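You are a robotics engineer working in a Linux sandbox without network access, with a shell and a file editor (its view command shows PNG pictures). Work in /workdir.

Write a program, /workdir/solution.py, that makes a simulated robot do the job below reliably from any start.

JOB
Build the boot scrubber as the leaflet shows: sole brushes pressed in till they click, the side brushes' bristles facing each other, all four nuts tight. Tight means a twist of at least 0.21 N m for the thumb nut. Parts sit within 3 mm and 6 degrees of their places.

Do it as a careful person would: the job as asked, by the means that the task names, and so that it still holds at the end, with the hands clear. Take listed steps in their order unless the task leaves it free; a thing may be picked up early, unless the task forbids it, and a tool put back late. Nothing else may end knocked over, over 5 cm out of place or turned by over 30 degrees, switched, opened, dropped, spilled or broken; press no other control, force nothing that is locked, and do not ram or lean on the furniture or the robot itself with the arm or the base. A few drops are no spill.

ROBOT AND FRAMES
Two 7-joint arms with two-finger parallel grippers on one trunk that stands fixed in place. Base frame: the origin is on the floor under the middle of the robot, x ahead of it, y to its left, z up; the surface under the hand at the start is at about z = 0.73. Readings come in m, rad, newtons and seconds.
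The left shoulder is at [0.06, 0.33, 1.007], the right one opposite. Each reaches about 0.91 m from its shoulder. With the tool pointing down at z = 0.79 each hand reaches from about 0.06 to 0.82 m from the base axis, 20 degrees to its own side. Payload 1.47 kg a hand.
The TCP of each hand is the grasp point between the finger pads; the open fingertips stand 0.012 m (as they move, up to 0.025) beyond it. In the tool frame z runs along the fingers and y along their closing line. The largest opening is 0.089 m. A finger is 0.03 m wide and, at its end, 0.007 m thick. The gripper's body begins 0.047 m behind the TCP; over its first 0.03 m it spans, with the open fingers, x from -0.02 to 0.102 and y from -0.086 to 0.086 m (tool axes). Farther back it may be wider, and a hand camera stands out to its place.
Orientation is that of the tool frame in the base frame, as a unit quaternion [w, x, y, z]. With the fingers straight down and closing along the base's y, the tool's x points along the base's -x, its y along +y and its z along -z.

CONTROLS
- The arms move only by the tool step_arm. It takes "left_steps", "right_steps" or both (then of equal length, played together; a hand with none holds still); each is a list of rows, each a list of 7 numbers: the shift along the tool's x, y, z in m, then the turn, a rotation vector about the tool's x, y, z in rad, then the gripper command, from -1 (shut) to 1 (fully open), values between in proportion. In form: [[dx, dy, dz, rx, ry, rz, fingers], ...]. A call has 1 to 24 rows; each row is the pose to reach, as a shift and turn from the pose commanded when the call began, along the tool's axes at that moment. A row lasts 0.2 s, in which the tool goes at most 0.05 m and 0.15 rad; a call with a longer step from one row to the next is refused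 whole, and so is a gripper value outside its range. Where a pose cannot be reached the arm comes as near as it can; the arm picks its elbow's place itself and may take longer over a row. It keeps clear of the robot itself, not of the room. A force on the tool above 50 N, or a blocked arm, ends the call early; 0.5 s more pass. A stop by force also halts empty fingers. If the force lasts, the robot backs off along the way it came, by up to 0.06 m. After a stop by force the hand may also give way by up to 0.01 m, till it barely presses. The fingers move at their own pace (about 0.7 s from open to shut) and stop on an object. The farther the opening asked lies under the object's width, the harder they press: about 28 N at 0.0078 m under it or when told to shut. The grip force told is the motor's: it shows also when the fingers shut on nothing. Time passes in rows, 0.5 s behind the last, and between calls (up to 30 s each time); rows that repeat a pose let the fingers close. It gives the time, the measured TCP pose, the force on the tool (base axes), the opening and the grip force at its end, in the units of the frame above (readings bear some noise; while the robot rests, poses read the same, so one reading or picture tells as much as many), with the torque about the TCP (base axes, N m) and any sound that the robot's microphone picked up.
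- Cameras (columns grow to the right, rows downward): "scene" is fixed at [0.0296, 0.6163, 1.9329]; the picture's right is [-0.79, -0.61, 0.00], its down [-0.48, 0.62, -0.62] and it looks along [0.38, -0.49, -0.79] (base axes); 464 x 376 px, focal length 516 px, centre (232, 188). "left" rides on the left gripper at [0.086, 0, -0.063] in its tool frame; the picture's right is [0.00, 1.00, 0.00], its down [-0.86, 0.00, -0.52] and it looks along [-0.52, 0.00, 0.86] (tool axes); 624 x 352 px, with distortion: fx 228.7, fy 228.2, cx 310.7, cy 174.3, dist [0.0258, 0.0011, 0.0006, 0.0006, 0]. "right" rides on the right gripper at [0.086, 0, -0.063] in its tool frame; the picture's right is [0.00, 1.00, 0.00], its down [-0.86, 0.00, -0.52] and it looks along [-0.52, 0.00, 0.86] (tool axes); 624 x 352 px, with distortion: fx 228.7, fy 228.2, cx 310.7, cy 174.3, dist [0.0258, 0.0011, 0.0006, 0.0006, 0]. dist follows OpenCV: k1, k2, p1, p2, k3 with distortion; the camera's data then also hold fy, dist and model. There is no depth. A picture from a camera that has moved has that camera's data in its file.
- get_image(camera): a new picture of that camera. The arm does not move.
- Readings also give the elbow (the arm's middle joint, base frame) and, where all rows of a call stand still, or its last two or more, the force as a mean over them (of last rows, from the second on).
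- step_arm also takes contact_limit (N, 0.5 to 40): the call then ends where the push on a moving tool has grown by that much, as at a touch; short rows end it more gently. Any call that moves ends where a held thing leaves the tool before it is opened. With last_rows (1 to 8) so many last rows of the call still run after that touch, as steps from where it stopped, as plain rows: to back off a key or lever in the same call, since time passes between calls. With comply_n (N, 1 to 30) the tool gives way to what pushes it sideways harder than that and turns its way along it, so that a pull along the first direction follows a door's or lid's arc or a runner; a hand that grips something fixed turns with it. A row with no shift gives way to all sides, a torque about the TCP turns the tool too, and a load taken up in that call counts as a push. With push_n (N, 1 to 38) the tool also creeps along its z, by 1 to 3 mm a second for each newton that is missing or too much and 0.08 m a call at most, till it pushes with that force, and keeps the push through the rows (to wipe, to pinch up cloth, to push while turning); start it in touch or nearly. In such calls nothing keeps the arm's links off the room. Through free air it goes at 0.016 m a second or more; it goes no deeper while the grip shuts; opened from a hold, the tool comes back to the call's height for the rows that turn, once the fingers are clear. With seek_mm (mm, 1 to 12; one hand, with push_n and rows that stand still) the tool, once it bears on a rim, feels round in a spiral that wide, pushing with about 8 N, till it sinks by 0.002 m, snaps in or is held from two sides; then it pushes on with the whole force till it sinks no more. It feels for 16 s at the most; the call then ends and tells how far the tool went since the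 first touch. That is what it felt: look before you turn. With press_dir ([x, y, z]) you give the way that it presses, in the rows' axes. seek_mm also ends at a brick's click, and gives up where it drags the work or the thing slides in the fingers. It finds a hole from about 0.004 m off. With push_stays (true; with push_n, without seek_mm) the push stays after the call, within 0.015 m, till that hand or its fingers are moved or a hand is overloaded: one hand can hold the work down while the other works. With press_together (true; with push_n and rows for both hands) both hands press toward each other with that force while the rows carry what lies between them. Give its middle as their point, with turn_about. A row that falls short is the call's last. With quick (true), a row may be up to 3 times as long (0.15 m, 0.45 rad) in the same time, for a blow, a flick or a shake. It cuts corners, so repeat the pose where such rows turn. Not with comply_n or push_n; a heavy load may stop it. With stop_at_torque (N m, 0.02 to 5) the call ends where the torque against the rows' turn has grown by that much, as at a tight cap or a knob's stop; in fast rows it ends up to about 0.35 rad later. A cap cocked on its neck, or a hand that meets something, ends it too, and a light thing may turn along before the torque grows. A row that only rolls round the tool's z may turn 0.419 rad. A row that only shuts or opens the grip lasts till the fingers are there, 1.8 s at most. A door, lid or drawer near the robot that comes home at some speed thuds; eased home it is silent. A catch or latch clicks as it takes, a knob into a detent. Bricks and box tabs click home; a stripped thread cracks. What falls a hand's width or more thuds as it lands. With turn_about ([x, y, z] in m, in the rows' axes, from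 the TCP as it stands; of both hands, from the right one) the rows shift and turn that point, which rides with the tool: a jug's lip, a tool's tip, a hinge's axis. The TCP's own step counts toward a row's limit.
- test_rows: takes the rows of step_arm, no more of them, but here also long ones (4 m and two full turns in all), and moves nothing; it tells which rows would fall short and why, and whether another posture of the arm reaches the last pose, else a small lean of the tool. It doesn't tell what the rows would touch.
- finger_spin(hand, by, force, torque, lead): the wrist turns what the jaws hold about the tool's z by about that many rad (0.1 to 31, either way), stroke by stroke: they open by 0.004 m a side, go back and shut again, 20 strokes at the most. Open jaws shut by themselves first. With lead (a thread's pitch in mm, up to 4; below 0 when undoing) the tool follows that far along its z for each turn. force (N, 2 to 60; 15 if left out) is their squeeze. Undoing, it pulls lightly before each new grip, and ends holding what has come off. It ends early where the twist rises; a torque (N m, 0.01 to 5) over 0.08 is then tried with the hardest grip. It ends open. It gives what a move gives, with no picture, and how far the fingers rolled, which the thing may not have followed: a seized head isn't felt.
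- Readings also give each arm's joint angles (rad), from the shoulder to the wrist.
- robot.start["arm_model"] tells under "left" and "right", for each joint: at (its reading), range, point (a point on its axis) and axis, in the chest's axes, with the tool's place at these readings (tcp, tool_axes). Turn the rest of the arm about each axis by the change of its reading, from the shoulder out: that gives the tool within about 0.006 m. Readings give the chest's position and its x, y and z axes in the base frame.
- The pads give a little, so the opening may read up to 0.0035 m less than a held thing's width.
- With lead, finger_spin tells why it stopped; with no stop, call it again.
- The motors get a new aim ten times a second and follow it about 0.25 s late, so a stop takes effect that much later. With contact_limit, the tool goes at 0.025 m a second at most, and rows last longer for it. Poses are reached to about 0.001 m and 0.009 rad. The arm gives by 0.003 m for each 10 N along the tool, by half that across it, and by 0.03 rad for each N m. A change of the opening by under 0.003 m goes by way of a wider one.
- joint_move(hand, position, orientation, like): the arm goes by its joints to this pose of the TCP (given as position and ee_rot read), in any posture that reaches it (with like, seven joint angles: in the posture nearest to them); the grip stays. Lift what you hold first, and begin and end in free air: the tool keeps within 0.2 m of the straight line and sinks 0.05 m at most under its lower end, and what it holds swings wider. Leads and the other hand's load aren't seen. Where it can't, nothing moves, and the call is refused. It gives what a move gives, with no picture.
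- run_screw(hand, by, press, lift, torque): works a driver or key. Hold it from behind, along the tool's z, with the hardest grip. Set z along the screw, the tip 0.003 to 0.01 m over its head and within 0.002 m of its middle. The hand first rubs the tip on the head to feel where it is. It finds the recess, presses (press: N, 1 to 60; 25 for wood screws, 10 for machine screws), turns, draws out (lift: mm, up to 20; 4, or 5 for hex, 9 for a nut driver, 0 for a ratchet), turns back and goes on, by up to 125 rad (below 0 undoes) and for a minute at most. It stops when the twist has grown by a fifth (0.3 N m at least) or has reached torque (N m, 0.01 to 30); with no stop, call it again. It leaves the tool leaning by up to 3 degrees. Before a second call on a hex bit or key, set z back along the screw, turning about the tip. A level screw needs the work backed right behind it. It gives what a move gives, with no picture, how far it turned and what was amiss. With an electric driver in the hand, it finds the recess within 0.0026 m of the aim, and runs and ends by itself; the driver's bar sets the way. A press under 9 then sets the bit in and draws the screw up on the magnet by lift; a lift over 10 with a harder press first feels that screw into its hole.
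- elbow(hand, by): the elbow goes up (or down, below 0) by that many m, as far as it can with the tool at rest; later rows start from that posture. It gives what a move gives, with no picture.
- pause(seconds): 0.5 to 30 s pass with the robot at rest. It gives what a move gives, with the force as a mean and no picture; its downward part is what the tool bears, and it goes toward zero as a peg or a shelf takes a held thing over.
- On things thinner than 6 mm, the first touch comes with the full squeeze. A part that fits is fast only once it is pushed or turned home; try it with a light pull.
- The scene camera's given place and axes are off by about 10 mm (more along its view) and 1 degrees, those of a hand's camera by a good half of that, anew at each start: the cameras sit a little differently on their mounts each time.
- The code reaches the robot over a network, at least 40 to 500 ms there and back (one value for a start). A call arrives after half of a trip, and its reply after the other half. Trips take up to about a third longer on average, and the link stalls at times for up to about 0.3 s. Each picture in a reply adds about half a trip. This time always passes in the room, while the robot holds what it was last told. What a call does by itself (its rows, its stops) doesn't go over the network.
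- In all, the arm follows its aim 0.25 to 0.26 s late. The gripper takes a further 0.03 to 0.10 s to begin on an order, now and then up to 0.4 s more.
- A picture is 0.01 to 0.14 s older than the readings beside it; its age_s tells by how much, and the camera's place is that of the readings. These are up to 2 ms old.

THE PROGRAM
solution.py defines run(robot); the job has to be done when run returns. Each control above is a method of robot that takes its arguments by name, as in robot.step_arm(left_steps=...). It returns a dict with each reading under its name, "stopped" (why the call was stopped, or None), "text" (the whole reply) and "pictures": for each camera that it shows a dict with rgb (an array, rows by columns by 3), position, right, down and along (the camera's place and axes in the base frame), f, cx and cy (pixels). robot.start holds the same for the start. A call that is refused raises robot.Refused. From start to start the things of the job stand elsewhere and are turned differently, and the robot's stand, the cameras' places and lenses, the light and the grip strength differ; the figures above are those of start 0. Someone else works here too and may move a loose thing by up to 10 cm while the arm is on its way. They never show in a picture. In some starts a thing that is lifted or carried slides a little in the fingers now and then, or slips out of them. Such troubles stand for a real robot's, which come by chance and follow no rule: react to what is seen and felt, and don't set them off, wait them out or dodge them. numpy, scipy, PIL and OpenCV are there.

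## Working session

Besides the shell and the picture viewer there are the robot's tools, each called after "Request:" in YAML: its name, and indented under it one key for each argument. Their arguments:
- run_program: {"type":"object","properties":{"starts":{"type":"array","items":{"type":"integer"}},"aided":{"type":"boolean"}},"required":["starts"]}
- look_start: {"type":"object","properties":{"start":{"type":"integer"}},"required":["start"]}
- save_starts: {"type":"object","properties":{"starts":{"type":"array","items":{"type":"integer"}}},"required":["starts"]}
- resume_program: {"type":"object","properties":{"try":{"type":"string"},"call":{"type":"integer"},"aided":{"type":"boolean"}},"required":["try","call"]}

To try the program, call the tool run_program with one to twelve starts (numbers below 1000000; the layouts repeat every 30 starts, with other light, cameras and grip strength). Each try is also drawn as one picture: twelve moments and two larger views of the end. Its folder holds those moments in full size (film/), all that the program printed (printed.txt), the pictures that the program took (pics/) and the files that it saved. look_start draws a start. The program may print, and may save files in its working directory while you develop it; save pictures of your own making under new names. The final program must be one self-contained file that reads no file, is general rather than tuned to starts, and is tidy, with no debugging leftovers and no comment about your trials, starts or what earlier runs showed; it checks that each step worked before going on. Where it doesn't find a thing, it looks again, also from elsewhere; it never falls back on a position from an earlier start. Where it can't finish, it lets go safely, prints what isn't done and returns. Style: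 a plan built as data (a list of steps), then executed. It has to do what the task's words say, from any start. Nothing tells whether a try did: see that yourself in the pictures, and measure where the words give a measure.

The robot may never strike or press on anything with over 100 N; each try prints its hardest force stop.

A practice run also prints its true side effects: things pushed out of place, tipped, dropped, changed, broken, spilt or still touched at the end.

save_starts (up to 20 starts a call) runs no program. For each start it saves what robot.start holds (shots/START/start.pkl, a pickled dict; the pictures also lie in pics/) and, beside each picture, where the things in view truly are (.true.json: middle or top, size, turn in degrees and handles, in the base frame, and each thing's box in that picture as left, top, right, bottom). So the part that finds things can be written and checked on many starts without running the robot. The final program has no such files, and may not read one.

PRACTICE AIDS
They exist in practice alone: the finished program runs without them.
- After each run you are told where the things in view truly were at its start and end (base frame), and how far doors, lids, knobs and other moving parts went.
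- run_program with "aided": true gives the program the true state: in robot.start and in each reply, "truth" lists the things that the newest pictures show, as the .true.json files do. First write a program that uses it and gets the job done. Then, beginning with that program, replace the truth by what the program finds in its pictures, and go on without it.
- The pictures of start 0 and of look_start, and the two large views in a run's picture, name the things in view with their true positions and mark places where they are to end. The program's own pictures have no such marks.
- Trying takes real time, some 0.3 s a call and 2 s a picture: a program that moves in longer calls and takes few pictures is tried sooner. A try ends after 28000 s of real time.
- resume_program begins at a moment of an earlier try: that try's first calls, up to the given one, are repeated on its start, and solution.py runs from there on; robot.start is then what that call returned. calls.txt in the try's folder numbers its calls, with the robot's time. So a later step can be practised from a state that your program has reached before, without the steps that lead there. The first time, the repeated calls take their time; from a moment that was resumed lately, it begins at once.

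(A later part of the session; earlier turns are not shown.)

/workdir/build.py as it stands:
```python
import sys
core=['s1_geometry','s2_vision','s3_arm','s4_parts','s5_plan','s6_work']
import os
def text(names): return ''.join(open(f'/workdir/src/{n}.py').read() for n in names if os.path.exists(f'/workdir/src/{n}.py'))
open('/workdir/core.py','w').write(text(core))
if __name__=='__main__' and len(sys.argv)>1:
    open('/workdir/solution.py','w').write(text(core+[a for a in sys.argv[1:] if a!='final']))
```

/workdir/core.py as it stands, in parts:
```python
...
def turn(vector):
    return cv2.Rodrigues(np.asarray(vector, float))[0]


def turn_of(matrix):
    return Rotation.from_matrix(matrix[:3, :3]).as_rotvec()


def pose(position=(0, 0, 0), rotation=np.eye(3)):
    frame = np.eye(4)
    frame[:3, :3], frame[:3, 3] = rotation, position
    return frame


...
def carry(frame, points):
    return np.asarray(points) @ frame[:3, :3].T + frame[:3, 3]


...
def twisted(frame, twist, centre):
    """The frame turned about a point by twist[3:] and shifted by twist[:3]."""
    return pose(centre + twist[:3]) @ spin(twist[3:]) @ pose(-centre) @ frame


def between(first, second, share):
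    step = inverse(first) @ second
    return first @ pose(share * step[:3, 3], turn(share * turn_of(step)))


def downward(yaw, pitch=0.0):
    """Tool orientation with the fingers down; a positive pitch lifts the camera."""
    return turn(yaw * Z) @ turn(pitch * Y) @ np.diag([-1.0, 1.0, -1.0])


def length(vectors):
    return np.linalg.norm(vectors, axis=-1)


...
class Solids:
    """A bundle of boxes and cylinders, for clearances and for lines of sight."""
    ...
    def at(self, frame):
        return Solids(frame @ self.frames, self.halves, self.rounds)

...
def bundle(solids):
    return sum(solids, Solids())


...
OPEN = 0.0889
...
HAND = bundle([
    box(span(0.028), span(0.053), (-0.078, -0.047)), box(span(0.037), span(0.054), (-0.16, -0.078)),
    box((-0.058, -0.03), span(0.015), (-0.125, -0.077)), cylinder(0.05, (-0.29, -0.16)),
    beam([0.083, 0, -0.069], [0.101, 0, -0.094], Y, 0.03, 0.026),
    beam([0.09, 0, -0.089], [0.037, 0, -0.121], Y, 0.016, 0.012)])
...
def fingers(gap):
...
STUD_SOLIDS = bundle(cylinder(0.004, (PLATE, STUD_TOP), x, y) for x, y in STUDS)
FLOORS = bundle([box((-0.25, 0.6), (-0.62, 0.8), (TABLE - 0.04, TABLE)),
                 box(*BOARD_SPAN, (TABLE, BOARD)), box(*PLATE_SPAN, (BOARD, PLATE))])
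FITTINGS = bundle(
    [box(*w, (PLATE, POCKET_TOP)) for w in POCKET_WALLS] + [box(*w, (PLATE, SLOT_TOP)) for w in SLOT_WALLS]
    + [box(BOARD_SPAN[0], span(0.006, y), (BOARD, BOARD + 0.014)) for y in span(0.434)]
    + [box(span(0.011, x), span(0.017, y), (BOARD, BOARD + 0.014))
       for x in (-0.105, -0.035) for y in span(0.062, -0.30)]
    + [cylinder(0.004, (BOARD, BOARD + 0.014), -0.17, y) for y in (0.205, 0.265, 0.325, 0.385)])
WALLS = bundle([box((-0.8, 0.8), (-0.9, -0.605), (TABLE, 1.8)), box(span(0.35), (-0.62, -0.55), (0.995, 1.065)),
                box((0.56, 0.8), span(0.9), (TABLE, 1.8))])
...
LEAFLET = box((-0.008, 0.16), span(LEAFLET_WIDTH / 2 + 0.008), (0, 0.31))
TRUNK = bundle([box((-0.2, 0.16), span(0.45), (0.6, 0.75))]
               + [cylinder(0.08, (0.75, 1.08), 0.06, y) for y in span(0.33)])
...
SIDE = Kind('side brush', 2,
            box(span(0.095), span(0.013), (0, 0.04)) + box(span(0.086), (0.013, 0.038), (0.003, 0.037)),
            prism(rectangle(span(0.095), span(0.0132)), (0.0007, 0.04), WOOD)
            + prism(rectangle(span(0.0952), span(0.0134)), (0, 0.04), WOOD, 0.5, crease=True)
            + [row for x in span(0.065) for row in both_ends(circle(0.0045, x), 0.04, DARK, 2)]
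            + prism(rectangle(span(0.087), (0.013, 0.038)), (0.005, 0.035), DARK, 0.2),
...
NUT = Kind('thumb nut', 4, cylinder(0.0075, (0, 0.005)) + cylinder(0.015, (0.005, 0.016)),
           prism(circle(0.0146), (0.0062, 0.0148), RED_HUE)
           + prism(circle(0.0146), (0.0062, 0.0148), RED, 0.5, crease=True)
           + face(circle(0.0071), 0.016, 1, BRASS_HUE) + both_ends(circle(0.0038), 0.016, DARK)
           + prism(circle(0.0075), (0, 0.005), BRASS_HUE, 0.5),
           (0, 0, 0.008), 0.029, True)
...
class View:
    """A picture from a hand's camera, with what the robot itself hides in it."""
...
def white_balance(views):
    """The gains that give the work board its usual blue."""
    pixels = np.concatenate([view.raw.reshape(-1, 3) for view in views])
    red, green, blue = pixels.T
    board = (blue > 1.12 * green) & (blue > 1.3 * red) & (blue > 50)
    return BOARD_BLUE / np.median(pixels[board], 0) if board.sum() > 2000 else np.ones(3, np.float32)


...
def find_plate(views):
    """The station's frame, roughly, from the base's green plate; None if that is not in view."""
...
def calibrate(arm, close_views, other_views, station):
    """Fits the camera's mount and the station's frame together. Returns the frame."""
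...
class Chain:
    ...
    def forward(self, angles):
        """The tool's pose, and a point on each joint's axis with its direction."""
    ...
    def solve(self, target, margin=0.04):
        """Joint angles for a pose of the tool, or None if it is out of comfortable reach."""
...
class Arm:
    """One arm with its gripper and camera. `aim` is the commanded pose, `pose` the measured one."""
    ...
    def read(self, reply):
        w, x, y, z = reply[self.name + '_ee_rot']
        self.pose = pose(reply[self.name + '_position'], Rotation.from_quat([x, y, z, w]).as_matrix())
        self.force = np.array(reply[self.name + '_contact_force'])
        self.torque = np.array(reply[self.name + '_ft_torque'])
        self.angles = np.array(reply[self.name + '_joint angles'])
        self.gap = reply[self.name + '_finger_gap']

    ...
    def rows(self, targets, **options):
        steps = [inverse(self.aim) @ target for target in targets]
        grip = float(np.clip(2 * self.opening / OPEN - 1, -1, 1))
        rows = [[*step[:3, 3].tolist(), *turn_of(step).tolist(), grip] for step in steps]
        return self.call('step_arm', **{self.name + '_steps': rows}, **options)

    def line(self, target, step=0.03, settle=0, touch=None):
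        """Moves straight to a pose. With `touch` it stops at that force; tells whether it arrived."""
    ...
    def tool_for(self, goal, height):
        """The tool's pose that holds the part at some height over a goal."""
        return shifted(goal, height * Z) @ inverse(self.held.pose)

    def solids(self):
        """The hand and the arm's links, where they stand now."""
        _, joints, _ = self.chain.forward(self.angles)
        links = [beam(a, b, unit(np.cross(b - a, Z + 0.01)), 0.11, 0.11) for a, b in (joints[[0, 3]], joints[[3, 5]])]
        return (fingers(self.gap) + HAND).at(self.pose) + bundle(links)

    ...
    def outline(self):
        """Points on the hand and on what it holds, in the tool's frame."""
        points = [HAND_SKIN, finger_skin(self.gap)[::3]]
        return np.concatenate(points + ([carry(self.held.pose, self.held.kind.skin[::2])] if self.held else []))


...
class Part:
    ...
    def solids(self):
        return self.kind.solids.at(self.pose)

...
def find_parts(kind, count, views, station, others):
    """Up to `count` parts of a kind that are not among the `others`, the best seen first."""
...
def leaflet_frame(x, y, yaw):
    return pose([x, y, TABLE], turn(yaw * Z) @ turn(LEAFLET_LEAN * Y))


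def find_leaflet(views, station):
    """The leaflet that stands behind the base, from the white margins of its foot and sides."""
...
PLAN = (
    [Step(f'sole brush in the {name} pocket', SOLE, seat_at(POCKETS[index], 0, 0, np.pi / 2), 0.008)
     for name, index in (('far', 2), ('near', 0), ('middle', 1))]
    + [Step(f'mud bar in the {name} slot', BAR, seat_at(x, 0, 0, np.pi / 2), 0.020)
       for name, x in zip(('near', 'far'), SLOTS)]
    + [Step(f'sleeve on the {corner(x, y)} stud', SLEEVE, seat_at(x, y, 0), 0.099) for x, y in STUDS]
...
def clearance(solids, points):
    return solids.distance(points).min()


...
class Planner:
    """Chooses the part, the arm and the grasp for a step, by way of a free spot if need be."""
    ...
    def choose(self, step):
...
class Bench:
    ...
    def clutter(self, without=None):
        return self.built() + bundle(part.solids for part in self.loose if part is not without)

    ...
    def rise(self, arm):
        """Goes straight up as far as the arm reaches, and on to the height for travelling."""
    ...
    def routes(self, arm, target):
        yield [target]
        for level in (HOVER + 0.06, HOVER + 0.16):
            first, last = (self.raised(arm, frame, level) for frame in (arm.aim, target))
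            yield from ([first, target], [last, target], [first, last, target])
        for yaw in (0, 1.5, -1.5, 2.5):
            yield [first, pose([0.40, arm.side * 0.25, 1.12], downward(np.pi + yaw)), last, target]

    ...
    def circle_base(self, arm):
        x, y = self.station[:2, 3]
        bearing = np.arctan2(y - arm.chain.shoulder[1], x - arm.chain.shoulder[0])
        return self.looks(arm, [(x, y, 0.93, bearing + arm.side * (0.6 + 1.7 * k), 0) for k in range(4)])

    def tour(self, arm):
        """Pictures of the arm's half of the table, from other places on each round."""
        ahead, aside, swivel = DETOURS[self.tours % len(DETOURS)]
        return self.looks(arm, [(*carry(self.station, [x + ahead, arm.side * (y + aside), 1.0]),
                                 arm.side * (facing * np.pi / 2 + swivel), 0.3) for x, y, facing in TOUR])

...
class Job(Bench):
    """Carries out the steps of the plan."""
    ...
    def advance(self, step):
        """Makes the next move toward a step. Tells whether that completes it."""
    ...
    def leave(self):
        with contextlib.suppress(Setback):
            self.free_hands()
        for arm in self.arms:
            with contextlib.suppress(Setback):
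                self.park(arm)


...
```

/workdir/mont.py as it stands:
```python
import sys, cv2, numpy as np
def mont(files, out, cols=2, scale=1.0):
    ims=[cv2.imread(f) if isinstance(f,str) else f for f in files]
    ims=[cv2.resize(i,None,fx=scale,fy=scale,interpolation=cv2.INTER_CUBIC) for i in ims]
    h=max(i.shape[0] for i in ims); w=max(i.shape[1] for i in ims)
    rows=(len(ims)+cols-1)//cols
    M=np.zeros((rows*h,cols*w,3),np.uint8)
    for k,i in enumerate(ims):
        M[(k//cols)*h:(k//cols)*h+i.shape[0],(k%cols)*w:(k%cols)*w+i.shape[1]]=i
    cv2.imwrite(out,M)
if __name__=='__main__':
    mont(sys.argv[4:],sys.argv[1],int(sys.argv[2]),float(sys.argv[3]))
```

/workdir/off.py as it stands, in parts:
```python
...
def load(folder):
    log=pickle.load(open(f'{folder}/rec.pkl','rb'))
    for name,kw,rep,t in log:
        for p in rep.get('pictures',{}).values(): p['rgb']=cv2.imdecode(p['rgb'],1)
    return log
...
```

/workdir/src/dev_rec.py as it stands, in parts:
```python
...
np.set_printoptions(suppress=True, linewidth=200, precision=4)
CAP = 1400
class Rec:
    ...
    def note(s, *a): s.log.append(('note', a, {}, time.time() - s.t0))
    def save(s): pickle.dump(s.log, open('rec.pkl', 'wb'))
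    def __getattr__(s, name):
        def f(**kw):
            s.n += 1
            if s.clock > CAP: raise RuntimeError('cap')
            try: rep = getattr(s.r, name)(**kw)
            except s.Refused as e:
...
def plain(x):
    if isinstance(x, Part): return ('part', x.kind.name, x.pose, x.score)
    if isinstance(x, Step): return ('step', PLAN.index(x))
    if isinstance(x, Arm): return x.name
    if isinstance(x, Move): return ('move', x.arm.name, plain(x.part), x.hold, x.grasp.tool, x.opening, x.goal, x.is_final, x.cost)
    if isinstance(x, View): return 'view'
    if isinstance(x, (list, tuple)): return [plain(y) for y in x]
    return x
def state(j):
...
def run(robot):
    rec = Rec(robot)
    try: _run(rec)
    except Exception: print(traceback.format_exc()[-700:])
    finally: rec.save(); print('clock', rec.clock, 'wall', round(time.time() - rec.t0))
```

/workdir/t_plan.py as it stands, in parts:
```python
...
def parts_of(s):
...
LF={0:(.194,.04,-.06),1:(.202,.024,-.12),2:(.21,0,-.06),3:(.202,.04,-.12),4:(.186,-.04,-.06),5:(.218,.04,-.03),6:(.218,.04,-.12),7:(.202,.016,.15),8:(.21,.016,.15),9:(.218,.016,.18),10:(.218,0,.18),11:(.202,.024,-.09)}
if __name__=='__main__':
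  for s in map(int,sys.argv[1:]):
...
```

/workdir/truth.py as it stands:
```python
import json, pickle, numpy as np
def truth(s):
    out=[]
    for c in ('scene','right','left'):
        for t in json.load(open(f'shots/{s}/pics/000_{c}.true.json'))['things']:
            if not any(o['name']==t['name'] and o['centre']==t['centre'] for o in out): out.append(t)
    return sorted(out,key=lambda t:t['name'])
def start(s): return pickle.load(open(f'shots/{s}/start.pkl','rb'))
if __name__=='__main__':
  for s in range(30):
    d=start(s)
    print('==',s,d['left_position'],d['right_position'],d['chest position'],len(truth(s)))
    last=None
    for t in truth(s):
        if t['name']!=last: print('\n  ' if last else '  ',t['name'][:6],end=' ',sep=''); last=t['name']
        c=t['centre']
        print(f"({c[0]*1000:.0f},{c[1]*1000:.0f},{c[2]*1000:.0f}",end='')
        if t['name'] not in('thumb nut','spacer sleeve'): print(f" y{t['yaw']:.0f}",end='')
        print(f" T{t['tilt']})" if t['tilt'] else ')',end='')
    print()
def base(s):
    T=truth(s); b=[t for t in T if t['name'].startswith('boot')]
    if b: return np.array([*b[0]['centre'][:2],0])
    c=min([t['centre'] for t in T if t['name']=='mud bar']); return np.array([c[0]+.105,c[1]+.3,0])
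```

View /workdir/runs/010_start16/film.png

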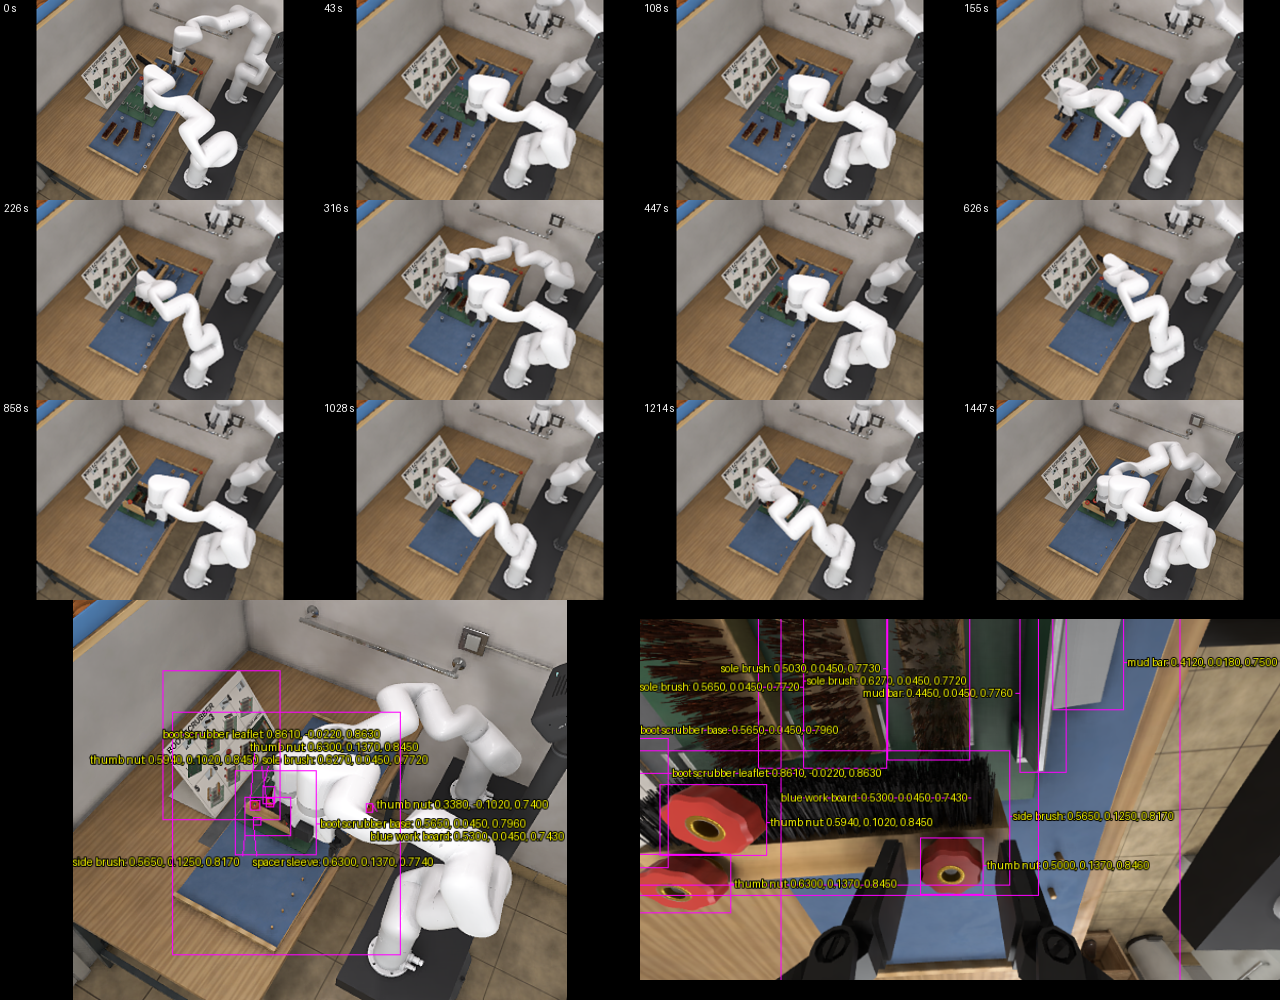

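```bash
cd /workdir; python - <<'E'
import re
p='src/dev_rec.py'; s=open(p).read()
s=s.replace("    if isinstance(x, View): return 'view'\n","    if isinstance(x, View): return 'view'\n    if isinstance(x, Kind): return x.name\n")
s=s.replace("    return x\ndef state","    return x if x is None or isinstance(x, (np.ndarray, np.generic, int, float, str)) else type(x).__name__\ndef state")
s=s.replace("CAP = 1400","CAP = 2000")
s=s.replace("    def save(s): pickle.dump(s.log, open('rec.pkl', 'wb'))","""    def save(s):
        good = []
        for e in s.log:
            try: pickle.dumps(e); good.append(e)
            except Exception: print('unpicklable', e[0], str(e[1])[:40])
        pickle.dump(good, open('rec.pkl', 'wb'))""")
s=s.replace("print(traceback.format_exc()[-700:])","print(traceback.format_exc()[-300:] if rec.clock <= CAP else 'CAP')")
open(p,'w').write(s)
E
cat > fake.py <<'E'
"""kinematic stand-in for the robot: checks plans and routes offline"""
from off import *
import core
from truth import truth,base,start
from t_plan import parts_of
import sys
def loose_solve(chain,target,angles):
    angles=angles.copy()
    for _ in range(60):
        frame,points,axes=chain.forward(angles)
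        error=np.r_[target[:3,3]-frame[:3,3],.3*turn_of(target[:3,:3]@frame[:3,:3].T)]
        if length(error)<2e-4: return angles,((angles>chain.limits[:,0])&(angles<chain.limits[:,1])).all()
        J=np.r_[np.cross(axes,frame[:3,3]-points).T,.3*axes.T]
        st=J.T@np.linalg.solve(J@J.T+1e-4*np.eye(6),error); angles+=st*min(1,.3/np.abs(st).max())
    return angles,False
class Fake:
    class Refused(Exception): pass
    def __init__(s,n):
        s.start=start(n); s.rep=dict(s.start,text='',stopped=None); s.notes=[]; s.swings=0
    def put(s,name,T,angles):
        x,y,z,w=Rotation.from_matrix(T[:3,:3]).as_quat()
        s.rep.update({name+'_position':T[:3,3].copy(),name+'_ee_rot':[w,x,y,z],name+'_joint angles':angles})
    def joint_move(s,hand,position,orientation,like):
        w,x,y,z=orientation; s.swings+=1; s.put(hand,pose(position,Rotation.from_quat([x,y,z,w]).as_matrix()),np.array(like)); return s.rep
    def step_arm(s,left_steps=None,right_steps=None,**k):
        name='left' if left_steps else 'right'; rows=left_steps or right_steps; arm=s.job.arms[name=='right']; a=arm.angles
        for r in rows:
            T=arm.aim@pose(r[:3],turn(r[3:6])); a,ok=loose_solve(arm.chain,T,a)
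            if not ok: s.notes.append('short:'+s.doing); break
        s.put(name,T,a); gap=(rows[-1][6]+1)/2*OPEN
        s.rep[name+'_finger_gap']=max(gap,s.width) if gap<s.width else gap
        return s.rep
Part.refit=lambda p,*a:Part(p.kind,p.pose,1.0)
class FJ(Job):
    def look(s,arm): return None
    def regard(s,arm,*a): return None
    def follow_station(s,v): pass
    def take(s,m):
        s.robot.width=m.part.kind.width; s.robot.doing=m.part.kind.name; s.out.append('%s%s%.1f%s'%(m.part.kind.name[:2],m.arm.name[0].upper(),m.cost,'' if m.is_final else '>')); return Job.take(s,m)
    def lower(s,arm,kind,goal,rim): arm.line(arm.tool_for(goal,0)); return True
    def on_seat(s,*a): return 0
    def tighten(s,step,arm=None): s.rise(arm)
def layout(n,seed):
    rng=np.random.default_rng(seed); S=pose(base(n)); loose=parts_of(n)
    if seed: loose=[Part(p.kind,twisted(p.pose,np.r_[rng.normal(0,.0007,2),0,0,0,rng.normal(0,.01)],p.middle)) for p in loose]
    return S,loose,LEAFLET.at(S@leaflet_frame(rng.uniform(.186,.218),rng.uniform(-.04,.04),rng.uniform(-.15,.18)))
def trial(n,seed,cls=FJ):
    r=Fake(n); j=cls(r); r.job=j; j.out=[]; r.width=0; r.doing='tour'; t=time.time()
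    j.station,j.loose,j.leaflet=layout(n,seed)
    for a in j.arms:
        j.circle_base(a); j.tour(a)
    try:
        for step in PLAN:
            for _ in range(4):
                if j.advance(step): j.done.append(step); break
            else: j.out.append('LOOP'); break
        j.leave()
    except Setback as e: j.out.append('FAIL(%s)'%e)
    j.summary='%d/%d %s %s sw%d %.0fs'%(n,seed,' '.join(j.out).replace('> ','>'),set(r.notes) or '',r.swings,time.time()-t)
    return j
if __name__=='__main__':
    for a in sys.argv[1:]:
        n,seed=map(int,(a+'/0').split('/')[:2]); print(trial(n,seed).summary,flush=True)
E
export OMP_NUM_THREADS=1 OPENBLAS_NUM_THREADS=1; (python fake.py 15 16 18 > /tmp/a.txt 2>&1 &  python fake.py 19 21 22 17 > /tmp/b.txt 2>&1; wait); cat /tmp/a.txt /tmp/b.txt
```

```text
15/0 soL0.6 soL0.6 soL0.1 muR0.2 muR0.2 slL1.1 slL1.1 slR1.1 slL1.1 siR0.2 siR0.3 thR0.0 thR0.0 thR0.0 thL0.0  sw61 34s
16/0 soL0.6 soL0.6 soL0.1 muR0.2 muR1.0 slL1.1 slL1.1 slL1.1 slL1.1 siR0.5 siR0.6 thL0.3 thR0.1 thR0.8 thR0.0 FAIL(the right arm has no free way)  sw56 29s
18/0 soL0.6 soL0.6 soL0.1 muR0.2 muR0.2 slL1.1 slL1.1 slR1.1 slR1.1 siR0.2 siR0.2 thL0.2 thR0.0 FAIL(the right arm has no free way)  sw50 25s
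19/0 soL0.6 soL0.6 soL0.1 muR0.2 muR0.2 slR1.1 slL1.1 slR1.1 slL1.1 siR0.2 siR0.2 thR0.0 thR0.0 thR0.1 thR0.0  sw57 33s
21/0 soL0.6 soL0.6 soL0.0 muR0.2 muR0.2 slL1.1 slL1.1 slL1.1 slL1.1 siR0.2 siR0.3 thR0.0 thL0.0 thR0.4 thR0.8>FAIL(the right arm has no free way)  sw57 36s
22/0 soL0.6 soL0.6 soL0.1 muL0.2 muL0.4 slL1.1 slL1.1 slL1.2 slL1.2 siR0.5 siR0.2 thL0.0 thL0.0 thL0.2 thR0.5>FAIL(the right arm has no free way)  sw55 42s
17/0 soL0.6 soL0.7 soL0.2 muR0.2 muR0.2 slL1.1 slR1.1 slR1.1 slL1.1 siR0.2 siR0.7 thR0.2 thR0.8 thL1.2>thR0.0 thL0.7>thL0.0  sw65 39s
```

```bash
cd /workdir; cat > t_route.py <<'E'
from fake import *
import sys
class J(FJ):
    def swing(s,arm,target):
        try: return Job.swing(s,arm,target)
        except Setback:
            print('from',arm.aim[:3,3],'z',arm.aim[:3,2],'to',target[:3,3],'z',target[:3,2],'x',target[:3,0],'station',s.station[:3,3],'held',bool(arm.held))
            obstacles={'trunk':TRUNK,'floor':FLOORS.at(s.station),'walls':WALLS.at(s.station),'leaf':s.leaflet,'clut':s.clutter(),'other':bundle(o.solids() for o in s.arms if o is not arm)}
            print(' end rooms',{k:round(clearance(o,carry(target,arm.outline())),3) for k,o in obstacles.items()})
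            for route in s.routes(arm,target):
                P=[arm.chain.solve(f) for f in route]
                if any(p is None for p in P): print('  unreachable'); continue
                P=[arm.angles]+P; worst=(1,)
                for i,(a,b) in enumerate(itertools.pairwise(P)):
                    for u in np.linspace(0,1,30):
                        f=arm.chain.forward(a+(b-a)*u)[0]
                        for k,o in obstacles.items(): worst=min(worst,(round(clearance(o,carry(f,arm.outline())),3),k,i,round(u,2)))
                print('  ',len(route),worst,'q7',[round(p[6],1) for p in P])
            raise
for a in sys.argv[1:]: print(trial(int(a),0,J).summary)
E
export OMP_NUM_THREADS=1 OPENBLAS_NUM_THREADS=1; (python t_route.py 16 18 > /tmp/a.txt 2>&1 &  python t_route.py 21 22 > /tmp/b.txt 2>&1; wait); cat /tmp/a.txt /tmp/b.txt | cut -c1-220 | awk 'NR<=200' | grep -v '^   [23]'
```

```text
from [ 0.63   -0.047   0.9051] z [ 0.  0. -1.] to [ 0.35   -0.419   0.9051] z [ 0.  0. -1.] x [-0. -1.  0.] station [0.565 0.045 0.   ] held False
 end rooms {'trunk': np.float64(0.156), 'floor': np.float64(0.139), 'walls': np.float64(-0.004), 'leaf': np.float64(0.439), 'clut': np.float64(0.135), 'other': np.float64(0.628)}
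   1 (np.float64(-0.011), 'walls', 0, np.float64(0.9)) q7 [np.float64(1.5), np.float64(1.3)]
   4 (np.float64(-0.028), 'walls', 3, np.float64(0.72)) q7 [np.float64(1.5), np.float64(1.5), np.float64(0.2), np.float64(1.3), np.float64(1.3)]
   4 (np.float64(-0.028), 'walls', 3, np.float64(0.72)) q7 [np.float64(1.5), np.float64(1.5), np.float64(-1.3), np.float64(1.3), np.float64(1.3)]
   4 (np.float64(-0.028), 'walls', 3, np.float64(0.72)) q7 [np.float64(1.5), np.float64(1.5), np.float64(1.7), np.float64(1.3), np.float64(1.3)]
   4 (np.float64(-0.028), 'walls', 3, np.float64(0.72)) q7 [np.float64(1.5), np.float64(1.5), np.float64(-2.3), np.float64(1.3), np.float64(1.3)]
16/0 soL0.6 soL0.6 soL0.1 muR0.2 muR1.0 slL1.1 slL1.1 slL1.1 slL1.1 siR0.5 siR0.6 thL0.3 thR0.1 thR0.8 thR0.0 FAIL(the right arm has no free way)  sw56 40s
from [ 0.3  -0.36  1.22] z [ 0.  0. -1.] to [ 0.386  -0.584   0.9021] z [ 0.  0. -1.] x [-0. -1.  0.] station [ 0.515 -0.105  0.   ] held False
 end rooms {'trunk': np.float64(0.262), 'floor': np.float64(0.141), 'walls': np.float64(-0.009), 'leaf': np.float64(0.377), 'clut': np.float64(0.136), 'other': np.float64(0.794)}
   1 (np.float64(-0.02), 'walls', 0, np.float64(0.9)) q7 [np.float64(-1.7), np.float64(0.9)]
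   4 (np.float64(-0.034), 'walls', 3, np.float64(0.62)) q7 [np.float64(-1.7), np.float64(-1.7), np.float64(0.2), np.float64(0.9), np.float64(0.9)]
   4 (np.float64(-0.034), 'walls', 3, np.float64(0.62)) q7 [np.float64(-1.7), np.float64(-1.7), np.float64(-1.3), np.float64(0.9), np.float64(0.9)]
   4 (np.float64(-0.034), 'walls', 3, np.float64(0.62)) q7 [np.float64(-1.7), np.float64(-1.7), np.float64(1.7), np.float64(0.9), np.float64(0.9)]
   4 (np.float64(-0.034), 'walls', 3, np.float64(0.62)) q7 [np.float64(-1.7), np.float64(-1.7), np.float64(-2.3), np.float64(0.9), np.float64(0.9)]
18/0 soL0.6 soL0.6 soL0.1 muR0.2 muR0.2 slL1.1 slL1.1 slR1.1 slR1.1 siR0.2 siR0.2 thL0.2 thR0.0 FAIL(the right arm has no free way)  sw50 37s
from [ 0.53   -0.097   0.9051] z [ 0.  0. -1.] to [ 0.251  -0.488   0.9051] z [ 0.  0. -1.] x [-0. -1.  0.] station [ 0.465 -0.005  0.   ] held False
 end rooms {'trunk': np.float64(0.103), 'floor': np.float64(0.142), 'walls': np.float64(-0.012), 'leaf': np.float64(0.448), 'clut': np.float64(0.135), 'other': np.float64(0.696)}
   1 (np.float64(-0.02), 'walls', 0, np.float64(0.86)) q7 [np.float64(1.5), np.float64(0.9)]
   4 (np.float64(-0.033), 'walls', 3, np.float64(0.59)) q7 [np.float64(1.5), np.float64(1.5), np.float64(0.2), np.float64(0.9), np.float64(0.9)]
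   4 (np.float64(-0.033), 'walls', 3, np.float64(0.59)) q7 [np.float64(1.5), np.float64(1.5), np.float64(-1.3), np.float64(0.9), np.float64(0.9)]
   4 (np.float64(-0.033), 'walls', 3, np.float64(0.59)) q7 [np.float64(1.5), np.float64(1.5), np.float64(1.7), np.float64(0.9), np.float64(0.9)]
   4 (np.float64(-0.033), 'walls', 3, np.float64(0.59)) q7 [np.float64(1.5), np.float64(1.5), np.float64(-2.3), np.float64(0.9), np.float64(0.9)]
21/0 soL0.6 soL0.6 soL0.0 muR0.2 muR0.2 slL1.1 slL1.1 slL1.1 slL1.1 siR0.2 siR0.3 thR0.0 thL0.0 thR0.4 thR0.8>FAIL(the right arm has no free way)  sw57 44s
from [ 0.3  -0.36  1.22] z [ 0.  0. -1.] to [ 0.409  -0.37    0.9021] z [ 0.  0. -1.] x [-0. -1.  0.] station [0.515 0.095 0.   ] held False
 end rooms {'trunk': np.float64(0.195), 'floor': np.float64(0.139), 'walls': np.float64(-0.005), 'leaf': np.float64(0.352), 'clut': np.float64(0.136), 'other': np.float64(0.587)}
   1 (np.float64(-0.026), 'walls', 0, np.float64(0.9)) q7 [np.float64(-1.7), np.float64(1.5)]
   4 (np.float64(-0.028), 'walls', 3, np.float64(0.69)) q7 [np.float64(-1.7), np.float64(-1.7), np.float64(0.2), np.float64(1.5), np.float64(1.5)]
   4 (np.float64(-0.028), 'walls', 3, np.float64(0.69)) q7 [np.float64(-1.7), np.float64(-1.7), np.float64(-1.3), np.float64(1.5), np.float64(1.5)]
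   4 (np.float64(-0.028), 'walls', 3, np.float64(0.69)) q7 [np.float64(-1.7), np.float64(-1.7), np.float64(1.7), np.float64(1.5), np.float64(1.5)]
   4 (np.float64(-0.028), 'walls', 3, np.float64(0.69)) q7 [np.float64(-1.7), np.float64(-1.7), np.float64(-2.3), np.float64(1.5), np.float64(1.5)]
22/0 soL0.6 soL0.6 soL0.1 muL0.2 muL0.4 slL1.1 slL1.1 slL1.2 slL1.2 siR0.5 siR0.2 thL0.0 thL0.0 thL0.2 thR0.5>FAIL(the right arm has no free way)  sw55 53s
```

```bash
cd /workdir; cat > pic.py <<'E'
"""views from a run folder's pics (no readings)"""
from off import *
import json,os
from truth import start
def pviews(folder,lo=0,hi=9999):
    s=int(folder.split('start')[1])%30
    class R: start=start(s)
    arms=[Arm(R,n) for n in ('left','right')]; out=[]
    for f in sorted(glob.glob(f'{folder}/pics/*_[lr]*.png')):
        n,name=os.path.basename(f)[:-4].split('_'); n=int(n)
        if not lo<=n<=hi: continue
        p=json.load(open(f[:-4]+'.json')); p['rgb']=cv2.imread(f)[...,::-1]
        a=arms[name=='right']; v=View(a,p,Solids()); a.pose=v.stated; v.offset=np.zeros(3)
        v.blockers=(fingers(OPEN)+HAND).at(v.stated); v.n=n; out.append(v)
    return arms,out
View.rgb=property(lambda v:v.raw*v.arm.gain)
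def pcal(folder):
    arms,vs=pviews(folder)
    for a in arms: a.gain=white_balance([v for v in vs if v.arm is a and v.n==0])
    S=find_plate([v for v in vs if v.n==0]); st=[]; survey=[]
    for a in arms:
        mine=[v for v in vs if v.arm is a and v.n>0][:9]; survey+=mine
        st.append(calibrate(a,mine[:4],mine[4:],S))
    return between(*st,.5),arms,vs,survey
E
cat > t1.py <<'E'
from pic import *
from truth import truth
import sys
for s in sys.argv[1:]:
    S,arms,vs,sv=pcal(f'runs/010_start{s}')
    print(s,S[:3,3],[ (t['centre'],t['yaw']) for t in truth(int(s)) if t['name']=='side brush'])
    for p in find_parts(SIDE,2,sv,S,STUD_SOLIDS.at(S)): print('  ',p.middle,'yaw',np.degrees(np.arctan2(p.pose[1,0],p.pose[0,0])).round(),'tilt',round(p.tilt,2),'up',p.pose[:3,2],round(p.score,2))
E
python t1.py 18 19 22
```

```text
18 [ 0.5153 -0.1045  0.    ] [([0.548, -0.385, 0.762], 0.0), ([0.634, -0.385, 0.762], 0.0)]
   [ 0.5479 -0.3847  0.762 ] yaw -90.0 tilt 0.0 up [-0.  0.  1.] 0.88
   [ 0.5229 -0.3847  0.762 ] yaw 90.0 tilt 0.0 up [0. 0. 1.] 0.74
19 [ 0.5145 -0.1047  0.    ] [([0.548, -0.385, 0.762], 0.0), ([0.634, -0.385, 0.762], 0.0)]
   [ 0.5476 -0.3844  0.762 ] yaw -90.0 tilt 0.0 up [-0. -0.  1.] 0.86
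   [ 0.5225 -0.3844  0.762 ] yaw 90.0 tilt 0.0 up [-0. -0.  1.] 0.78
22 [ 0.5153  0.0958 -0.    ] [([0.548, -0.185, 0.762], 0.0), ([0.677, -0.247, 0.76], 43.0)]
   [ 0.548  -0.1846  0.762 ] yaw -90.0 tilt 0.0 up [-0.  0.  1.] 0.86
   [ 0.523  -0.1849  0.762 ] yaw 90.0 tilt 0.0 up [0. 0. 1.] 0.79
```

```bash
cd /workdir; cat > cl.py <<'E'
import sys,os,glob
s=sys.argv[1]; out=[]; lo,hi=int(sys.argv[2]),int(sys.argv[3])
for l in open(f'runs/{s}/calls.txt'):
    w=l.split()
    if not w[0].isdigit() or not lo<=int(w[0])<=hi: continue
    n=int(w[0]); c=w[3]
    if c=='get_image':
        f=glob.glob(f'runs/{s}/pics/{n:03d}_*.png')[0]; out.append(f'[{n}{f.split("_")[-1][0]} {float(w[1]):.0f}s]')
    else: out.append({'step_arm':'.','joint_move':'J','finger_spin':'F'}.get(c,c))
print(''.join(out))
E
for s in 16 23 17; do python cl.py 010_start$s 45 999; echo; done
```

```text
Traceback (most recent call last):
  File "/workdir/cl.py", line 8, in <module>
    f=glob.glob(f'runs/{s}/pics/{n:03d}_*.png')[0]; out.append(f'[{n}{f.split("_")[-1][0]} {float(w[1]):.0f}s]')
      ~~~~~~~~~~~~~~~~~~~~~~~~~~~~~~~~~~~~~~~~~^^^
IndexError: list index out of range
Traceback (most recent call last):
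  File "/workdir/cl.py", line 8, in <module>
    f=glob.glob(f'runs/{s}/pics/{n:03d}_*.png')[0]; out.append(f'[{n}{f.split("_")[-1][0]} {float(w[1]):.0f}s]')
      ~~~~~~~~~~~~~~~~~~~~~~~~~~~~~~~~~~~~~~~~~^^^
IndexError: list index out of range
Traceback (most recent call last):
  File "/workdir/cl.py", line 8, in <module>
    f=glob.glob(f'runs/{s}/pics/{n:03d}_*.png')[0]; out.append(f'[{n}{f.split("_")[-1][0]} {float(w[1]):.0f}s]')
      ~~~~~~~~~~~~~~~~~~~~~~~~~~~~~~~~~~~~~~~~~^^^
IndexError: list index out of range
```

```bash
cd /workdir; sed -i 's|        f=glob.glob(f.runs/{s}/pics/{n:03d}_\*.png.)\[0\];|        f=(glob.glob(f"runs/{s}/pics/{n:03d}_*.png")+["_?"])[0];|' cl.py; for s in 16 23 17; do python cl.py 010_start$s 45 999; echo; done
```

```text
..J..[50? 134s].......[58? 149s]J.[61? 158s]....J..[69? 176s].......[77? 190s]JJ.[81? 200s]....J..[89l 219s]......[96? 232s]JJ.[100? 242s]....J..[108? 259s]......[115? 271s]J.[118? 277s]....J..[126? 296s].......................................J......JJ[175? 392s]J[177? 395s]J[179? 402s]J[181? 405s]J[183? 408s].JJ[187? 419s]J[189? 423s]J[191? 429s]J[193? 432s]J[195? 436s]JJ.[199? 455s]....J..[207? 473s]......[214? 487s]J.[217l 498s]....J..[225? 514s]............[238? 540s]J.[241? 550s]....J..[249? 566s]......[256? 581s]J.[259? 595s]....J..[267? 614s]............[280l 640s]JJ.[284? 650s]....J..[292? 671s]......[299? 684s]J.[302? 691s]....JJ..[311? 711s]........................[336? 758s]J.[339? 764s]....J.....JJ.[353? 797s]....J..[361? 817s].....[367? 835s]..J[371? 840s]J[373? 843s]J[375? 849s]J[377? 851s]J[379? 854s].JJ[383? 863s]J[385? 866s]J[387? 872s]J[389? 875s]J[391? 878s]J.[394? 893s]....J.....JJ.[408l 926s]....J..[416? 945s]........[425? 974s].F[428? 1029s].F[431r 1091s].F[434? 1153s].F[437r 1215s].F[440? 1239s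].J.J[445? 1253s]J[447? 1256s]J[449? 1261s]J[451? 1264s]J[453? 1267s].JJ[457l 1277s]J[459? 1280s]J[461? 1286s]J[463? 1288s]J[465l 1291s]J.[468? 1304s]....J..[476? 1321s]....[481? 1329s].F[484? 1384s].F

..J..[50? 123s]......[57? 133s]J.[60? 141s]......J[68? 156s]J[70? 158s]J[72l 164s]J[74? 166s]J[76l 168s]JJ[79? 176s]J[81? 179s]J[83? 184s]J[85l 186s]J[87l 189s]JJ.[91? 208s]....J..[99? 225s].......[107? 238s].J[110? 243s]J[112? 246s]J[114? 251s]J[116? 254s]J[118? 257s]JJ[121? 264s]J[123l 266s]J[125? 271s]J[127? 274s]J[129? 276s]JJ[132l 295s]J[134? 297s]J[136? 302s]J[138? 305s]J[140l 308s]JJ[143? 315s]J[145? 318s]J[147r 323s]J[149? 325s]J[151? 328s]JJ[154r 347s]J[156r 349s]J[158? 354s]J[160l 357s]J[162l 359s]JJ[165? 367s]J[167l 370s]J[169l 375s]J[171? 377s]J[173? 380s]JJ.[177r 399s]....J.....J.[190? 423s]....J..[198? 437s].......[206? 451s]JJ.[210l 460s]....J..[218? 475s]...........[230? 493s]J.[233? 499s]....J..[241l 513s]......[248? 523s]JJ.[252? 543s]....J..[260? 558s].......[268? 573s]J.[271? 590s]....J..[279r 608s]......[286r 622s]J.[289? 637s]....J..[297? 653s].......[305? 667s]J.[308l 679s]....J..[316? 696s]........[325? 712s]JJ.[329? 721s]....J..[337? 735s]...........[349? 753s]J.[352? 758s]....J..[360? 774s]......[367? 786s]JJ.[371? 796s]....J..[379? 812s]....[384? 818s].F[387? 873s].F[390? 936s].F[393? 973s].J.[397r 979s]....J..[405r 996s].....[411? 1009s].F[414? 1063s].F[417l 1125s].F[420? 1164s].JJ.[425l 1176s]....J.....J.[438l 1199s]....J..[446? 1217s]....[451? 1224s]..JJ[456? 1236s]J[458? 1239s]J[460l 1244s]J[462? 1247s]J[464l 1249s].JJ[468l 1257s]J[470? 1259s]J[472? 1265s]J[474? 1268s]J[476r 1270s]J.[479? 1283s]....J.....J.[492? 1309s]....J..[500? 1325s]........J.....JJ[517l 1383s]J[519? 1385s]J[521r 1390s]J[523r 1393s]J[525r 1395s].JJ

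..J..[50? 129s]......[57? 140s]J.[60? 148s]....J..[68? 163s]......[75? 175s]J.[78? 180s]....J..[86l 195s].......[94l 209s]JJ.[98? 218s]....J..[106? 234s]......[113? 245s]J.[116l 249s]....J..[124? 264s]......[131? 274s]JJ.[135? 296s]....J..[143? 310s]......[150r 324s]JJ.[154? 341s]....J..[162? 354s]......[169? 367s]J.[172l 375s]....J..[180l 392s]......[187? 405s]JJ.[191? 423s]....J..[199? 440s]...........[211? 462s]JJ.[215? 471s]....J..[223? 489s]...........[235? 509s]J.[238? 515s]....J..[246? 530s]......[253? 541s]J.[256? 546s]....J..[264? 562s].....[270? 583s].F[273r 644s].F[276r 707s].F[279? 745s].J.[283? 752s]....J..[291? 768s]....[296? 774s].F[299? 827s].F[302? 889s].F[305? 925s].JJ.[310r 938s]....J.....JJ.[324? 975s]....J..[332? 991s]....[337? 998s].F[340? 1059s].F[343r 1120s].F[346? 1159s].J.J[351? 1173s]J[353? 1176s]J[355? 1181s]J[357? 1183s]J[359? 1186s].JJ[363? 1195s]J[365? 1197s]J[367? 1202s]J[369? 1205s]J[371? 1207s]JJ[374? 1226s]J[376? 1228s]J[378? 1234s]J[380? 1236s]J[382? 1239s]JJ[385? 1246s]J[387? 1249s]J[389? 1255s]J[391? 1258s]J[393? 1261s]JJ[396? 1270s]J[398? 1272s]J[400? 1278s]J[402? 1281s]J[404? 1283s]JJ[407? 1291s]J[409? 1293s]J[411? 1298s]J[413? 1300s]J[415? 1303s]JJ[418r 1313s]J[420r 1315s]J[422r 1320s]J[424? 1323s]J[426l 1325s]JJ[429? 1333s]J[431? 1336s]J[433? 1342s]J[435? 1345s]J[437? 1347s]JJ[440r 1362s]J[442r 1364s]J[444r 1370s]J[446r 1372s]J[448? 1374s]JJ[451? 1381s]J[453? 1384s]J[455? 1390s]J[457? 1392s]J[459? 1394s]J
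```

```bash
cd /workdir; ls runs/010_start16/pics/*.png | xargs -n1 basename | sed 's/_left.png/l/;s/_right.png/r/' | tr '\n' ' '; echo; head -8 runs/010_start16/calls.txt; grep -n get_image runs/010_start16/calls.txt | awk '{print $1}' | cut -d: -f2 | tr '\n' ' '
```

```text
000l 000r 000_scene.png 004l 006l 009l 011l 014l 016l 019l 021l 024l 028r 031r 033r 036r 038r 041r 044r 046r 049r 055l 065l 075l 079l 089l 098l 103l 112l 120l 125r 134r 142r 145r 154r 208l 211l 213l 215l 217l 222r 224r 226r 228r 230r 235l 244l 251l 254l 263l 277l 280l 289l 296l 300l 308l 322l 326r 335r 342r 345r 355r 381r 384r 399l 408l 414l 418l 420l 422l 424l 426l 431r 433r 435r 437r 439r 442r 457l 465l 475l 479l 483l 487l 491l 494l 499l 501l 503l 505l 507l 511r 514r 516r 518r 520r 523r 531r 536r 540r 
1 3.7 s joint_move
2 5.9 s joint_move
3 6.3 s get_image
4 9.7 s joint_move
5 10.1 s get_image
6 13.4 s joint_move
7 13.8 s get_image
8 17.2 s joint_move
3 5 7 9 11 13 15 17 19 22 24 26 28 30 32 34 36 38 42 50 58 61 69 77 81 89 96 100 108 115 118 126 175 177 179 181 183 187 189 191 193 195 199 207 214 217 225 238 241 249 256 259 267 280 284 292 299 302 311 336 339 353 361 367 371 373 375 377 379 383 385 387 389 391 394 408 416 425 428 431 434 437 440 445 447 449 451 453 457 459 461 463 465 468 476 481 484 
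```

```bash
cd /workdir; cat > pv.py <<'E'
import sys,glob,cv2
from mont import mont
def files(s):
    ns=[int(l.split()[0]) for l in open(f'runs/{s}/calls.txt') if 'get_image' in l]
    return dict(zip(ns,[f for f in sorted(glob.glob(f'runs/{s}/pics/*.png')) if '/000_' not in f]))
if __name__=='__main__':
    ims=[]
    for a in sys.argv[2:]:
        s,ns=a.split(':'); F=files(s if '_' in s else '010_start'+s)
        for n in ns.split(','):
            im=cv2.imread(F[int(n)]); cv2.putText(im,f'{s}:{n}',(5,20),0,.6,(0,255,255),2); ims.append(im)
    mont(ims,'v/a.png',int(sys.argv[1]))
E
python pv.py 2 16:118,126,353,361,367 23:446,451,500
```

```text
(no output)
```

View /workdir/v/a.png

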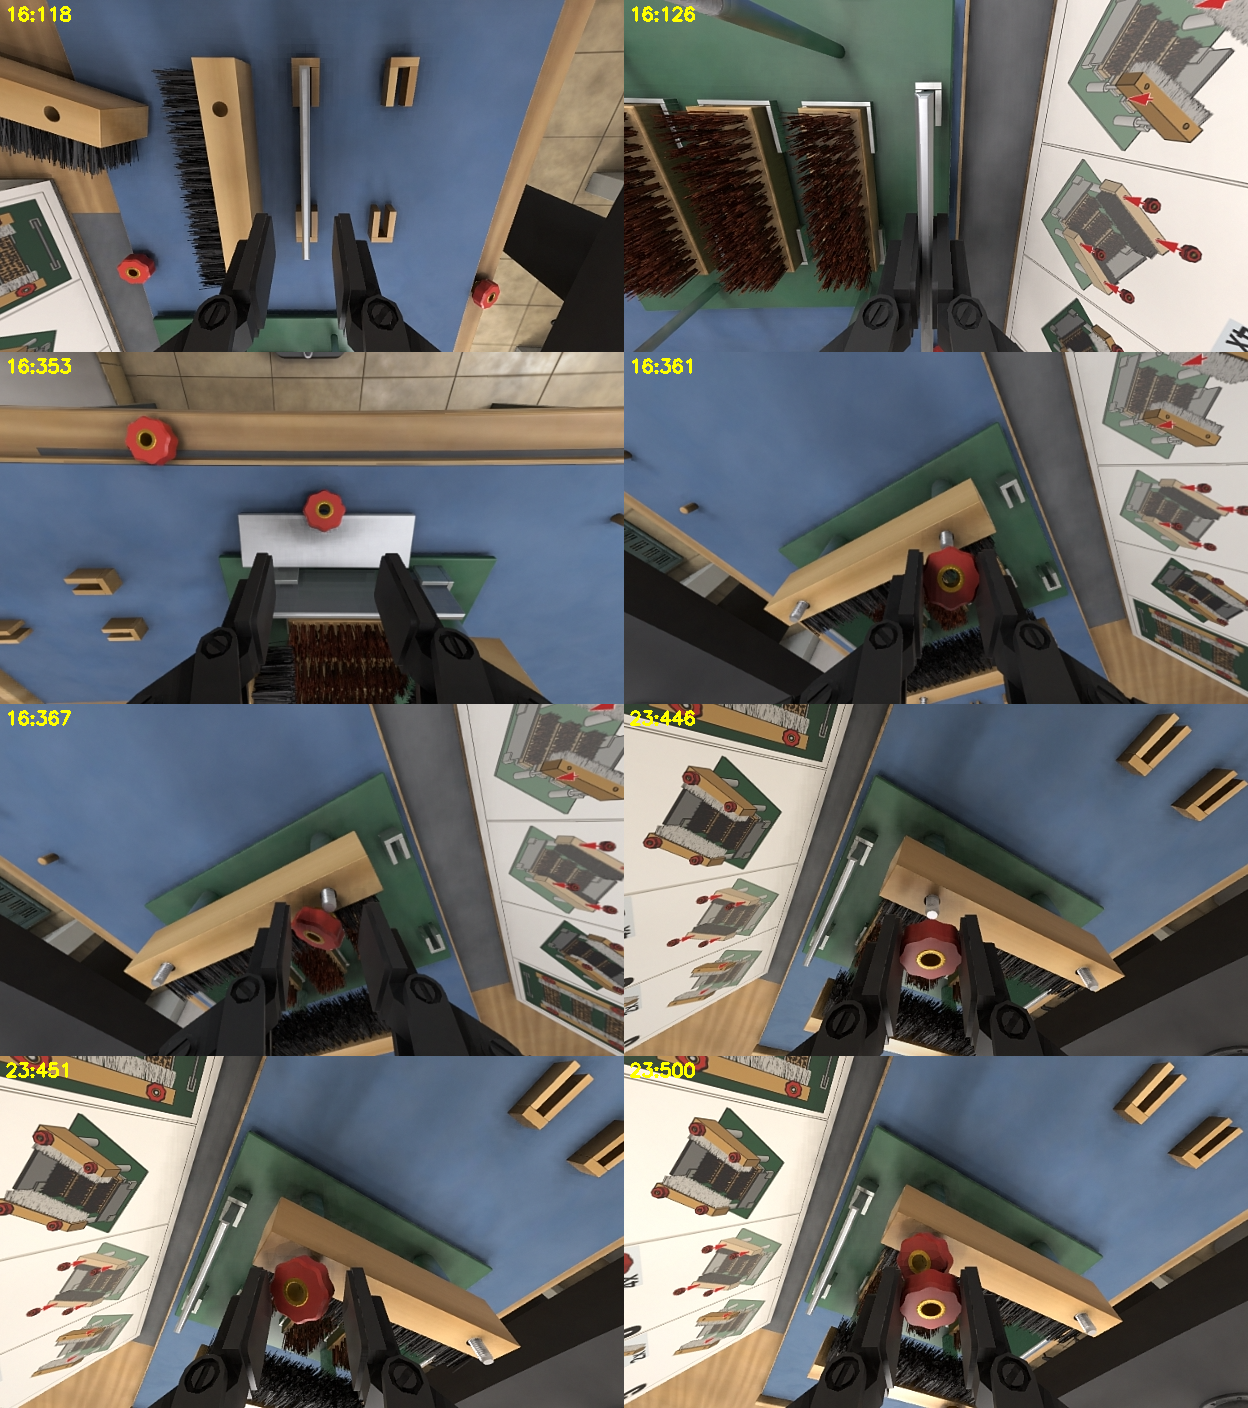

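```bash
cd /workdir; cat > t1.py <<'E'
from pic import *
S,arms,vs,sv=pcal('runs/010_start17')
built=(STUD_SOLIDS+bundle(s.kind.solids.at(s.seat) for s in PLAN[:14])).at(S)
loose=find_parts(NUT,1,vs[-10:],S,built); print([(p.middle,p.tilt,p.score) for p in loose])
P=Planner(arms,S,(FITTINGS+WALLS).at(S)+find_leaflet(sv,S)+built,loose); m=P.choose(PLAN[14])
T=m.hold@m.grasp.tool; print(m.arm.name,m.cost,m.is_final,m.grasp.pitch,T)
for f in (T,T@pose(-.07*Z)):
    a=m.arm.chain.solve(f); print(a,m.arm.chain.forward(a)[1])
o=arms[1-arms.index(m.arm)]; a=o.chain.solve(pose([0.30, o.side * 0.36, 1.22], downward(o.side * np.pi / 2))); print(o.chain.forward(a)[1])
E
python t1.py
```

```text
[(array([ 0.2908, -0.1808,  0.7436]), 0.9892368910052237, 0.7175007400216977)]
left 0.7077193761612214 False 0.0 [[ 0.5488 -0.0452  0.8348  0.278 ]
 [-0.0248 -0.999  -0.0378 -0.1803]
 [ 0.8356  0.     -0.5493  0.7616]
 [ 0.      0.      0.      1.    ]]
[ 1.4669  0.6617  0.      1.9544 -1.3702  1.0031  2.5125] [[ 0.0599  0.3301  1.007 ]
 [ 0.0599  0.3301  1.007 ]
 [ 0.0786  0.1511  1.2382]
 [ 0.083   0.1098  1.2059]
 [ 0.1077 -0.1277  0.9485]
 [ 0.1077 -0.1277  0.9485]
 [ 0.1529 -0.1746  0.8439]]
[ 1.5966  0.5553  0.      2.0024 -1.2376  1.0844  2.4683] [[ 0.0599  0.3301  1.007 ]
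 [ 0.0599  0.3301  1.007 ]
 [ 0.0559  0.1757  1.256 ]
 [ 0.0548  0.1311  1.2283]
 [ 0.0483 -0.1223  0.9853]
 [ 0.0483 -0.1223  0.9853]
 [ 0.0945 -0.1719  0.8824]]
[[ 0.0601 -0.3299  1.007 ]
 [ 0.0601 -0.3299  1.007 ]
 [-0.1098 -0.3086  1.2447]
 [-0.0676 -0.3139  1.2755]
 [ 0.2246 -0.3505  1.4667]
 [ 0.2246 -0.3505  1.4667]
 [ 0.3001 -0.36    1.3697]]
```

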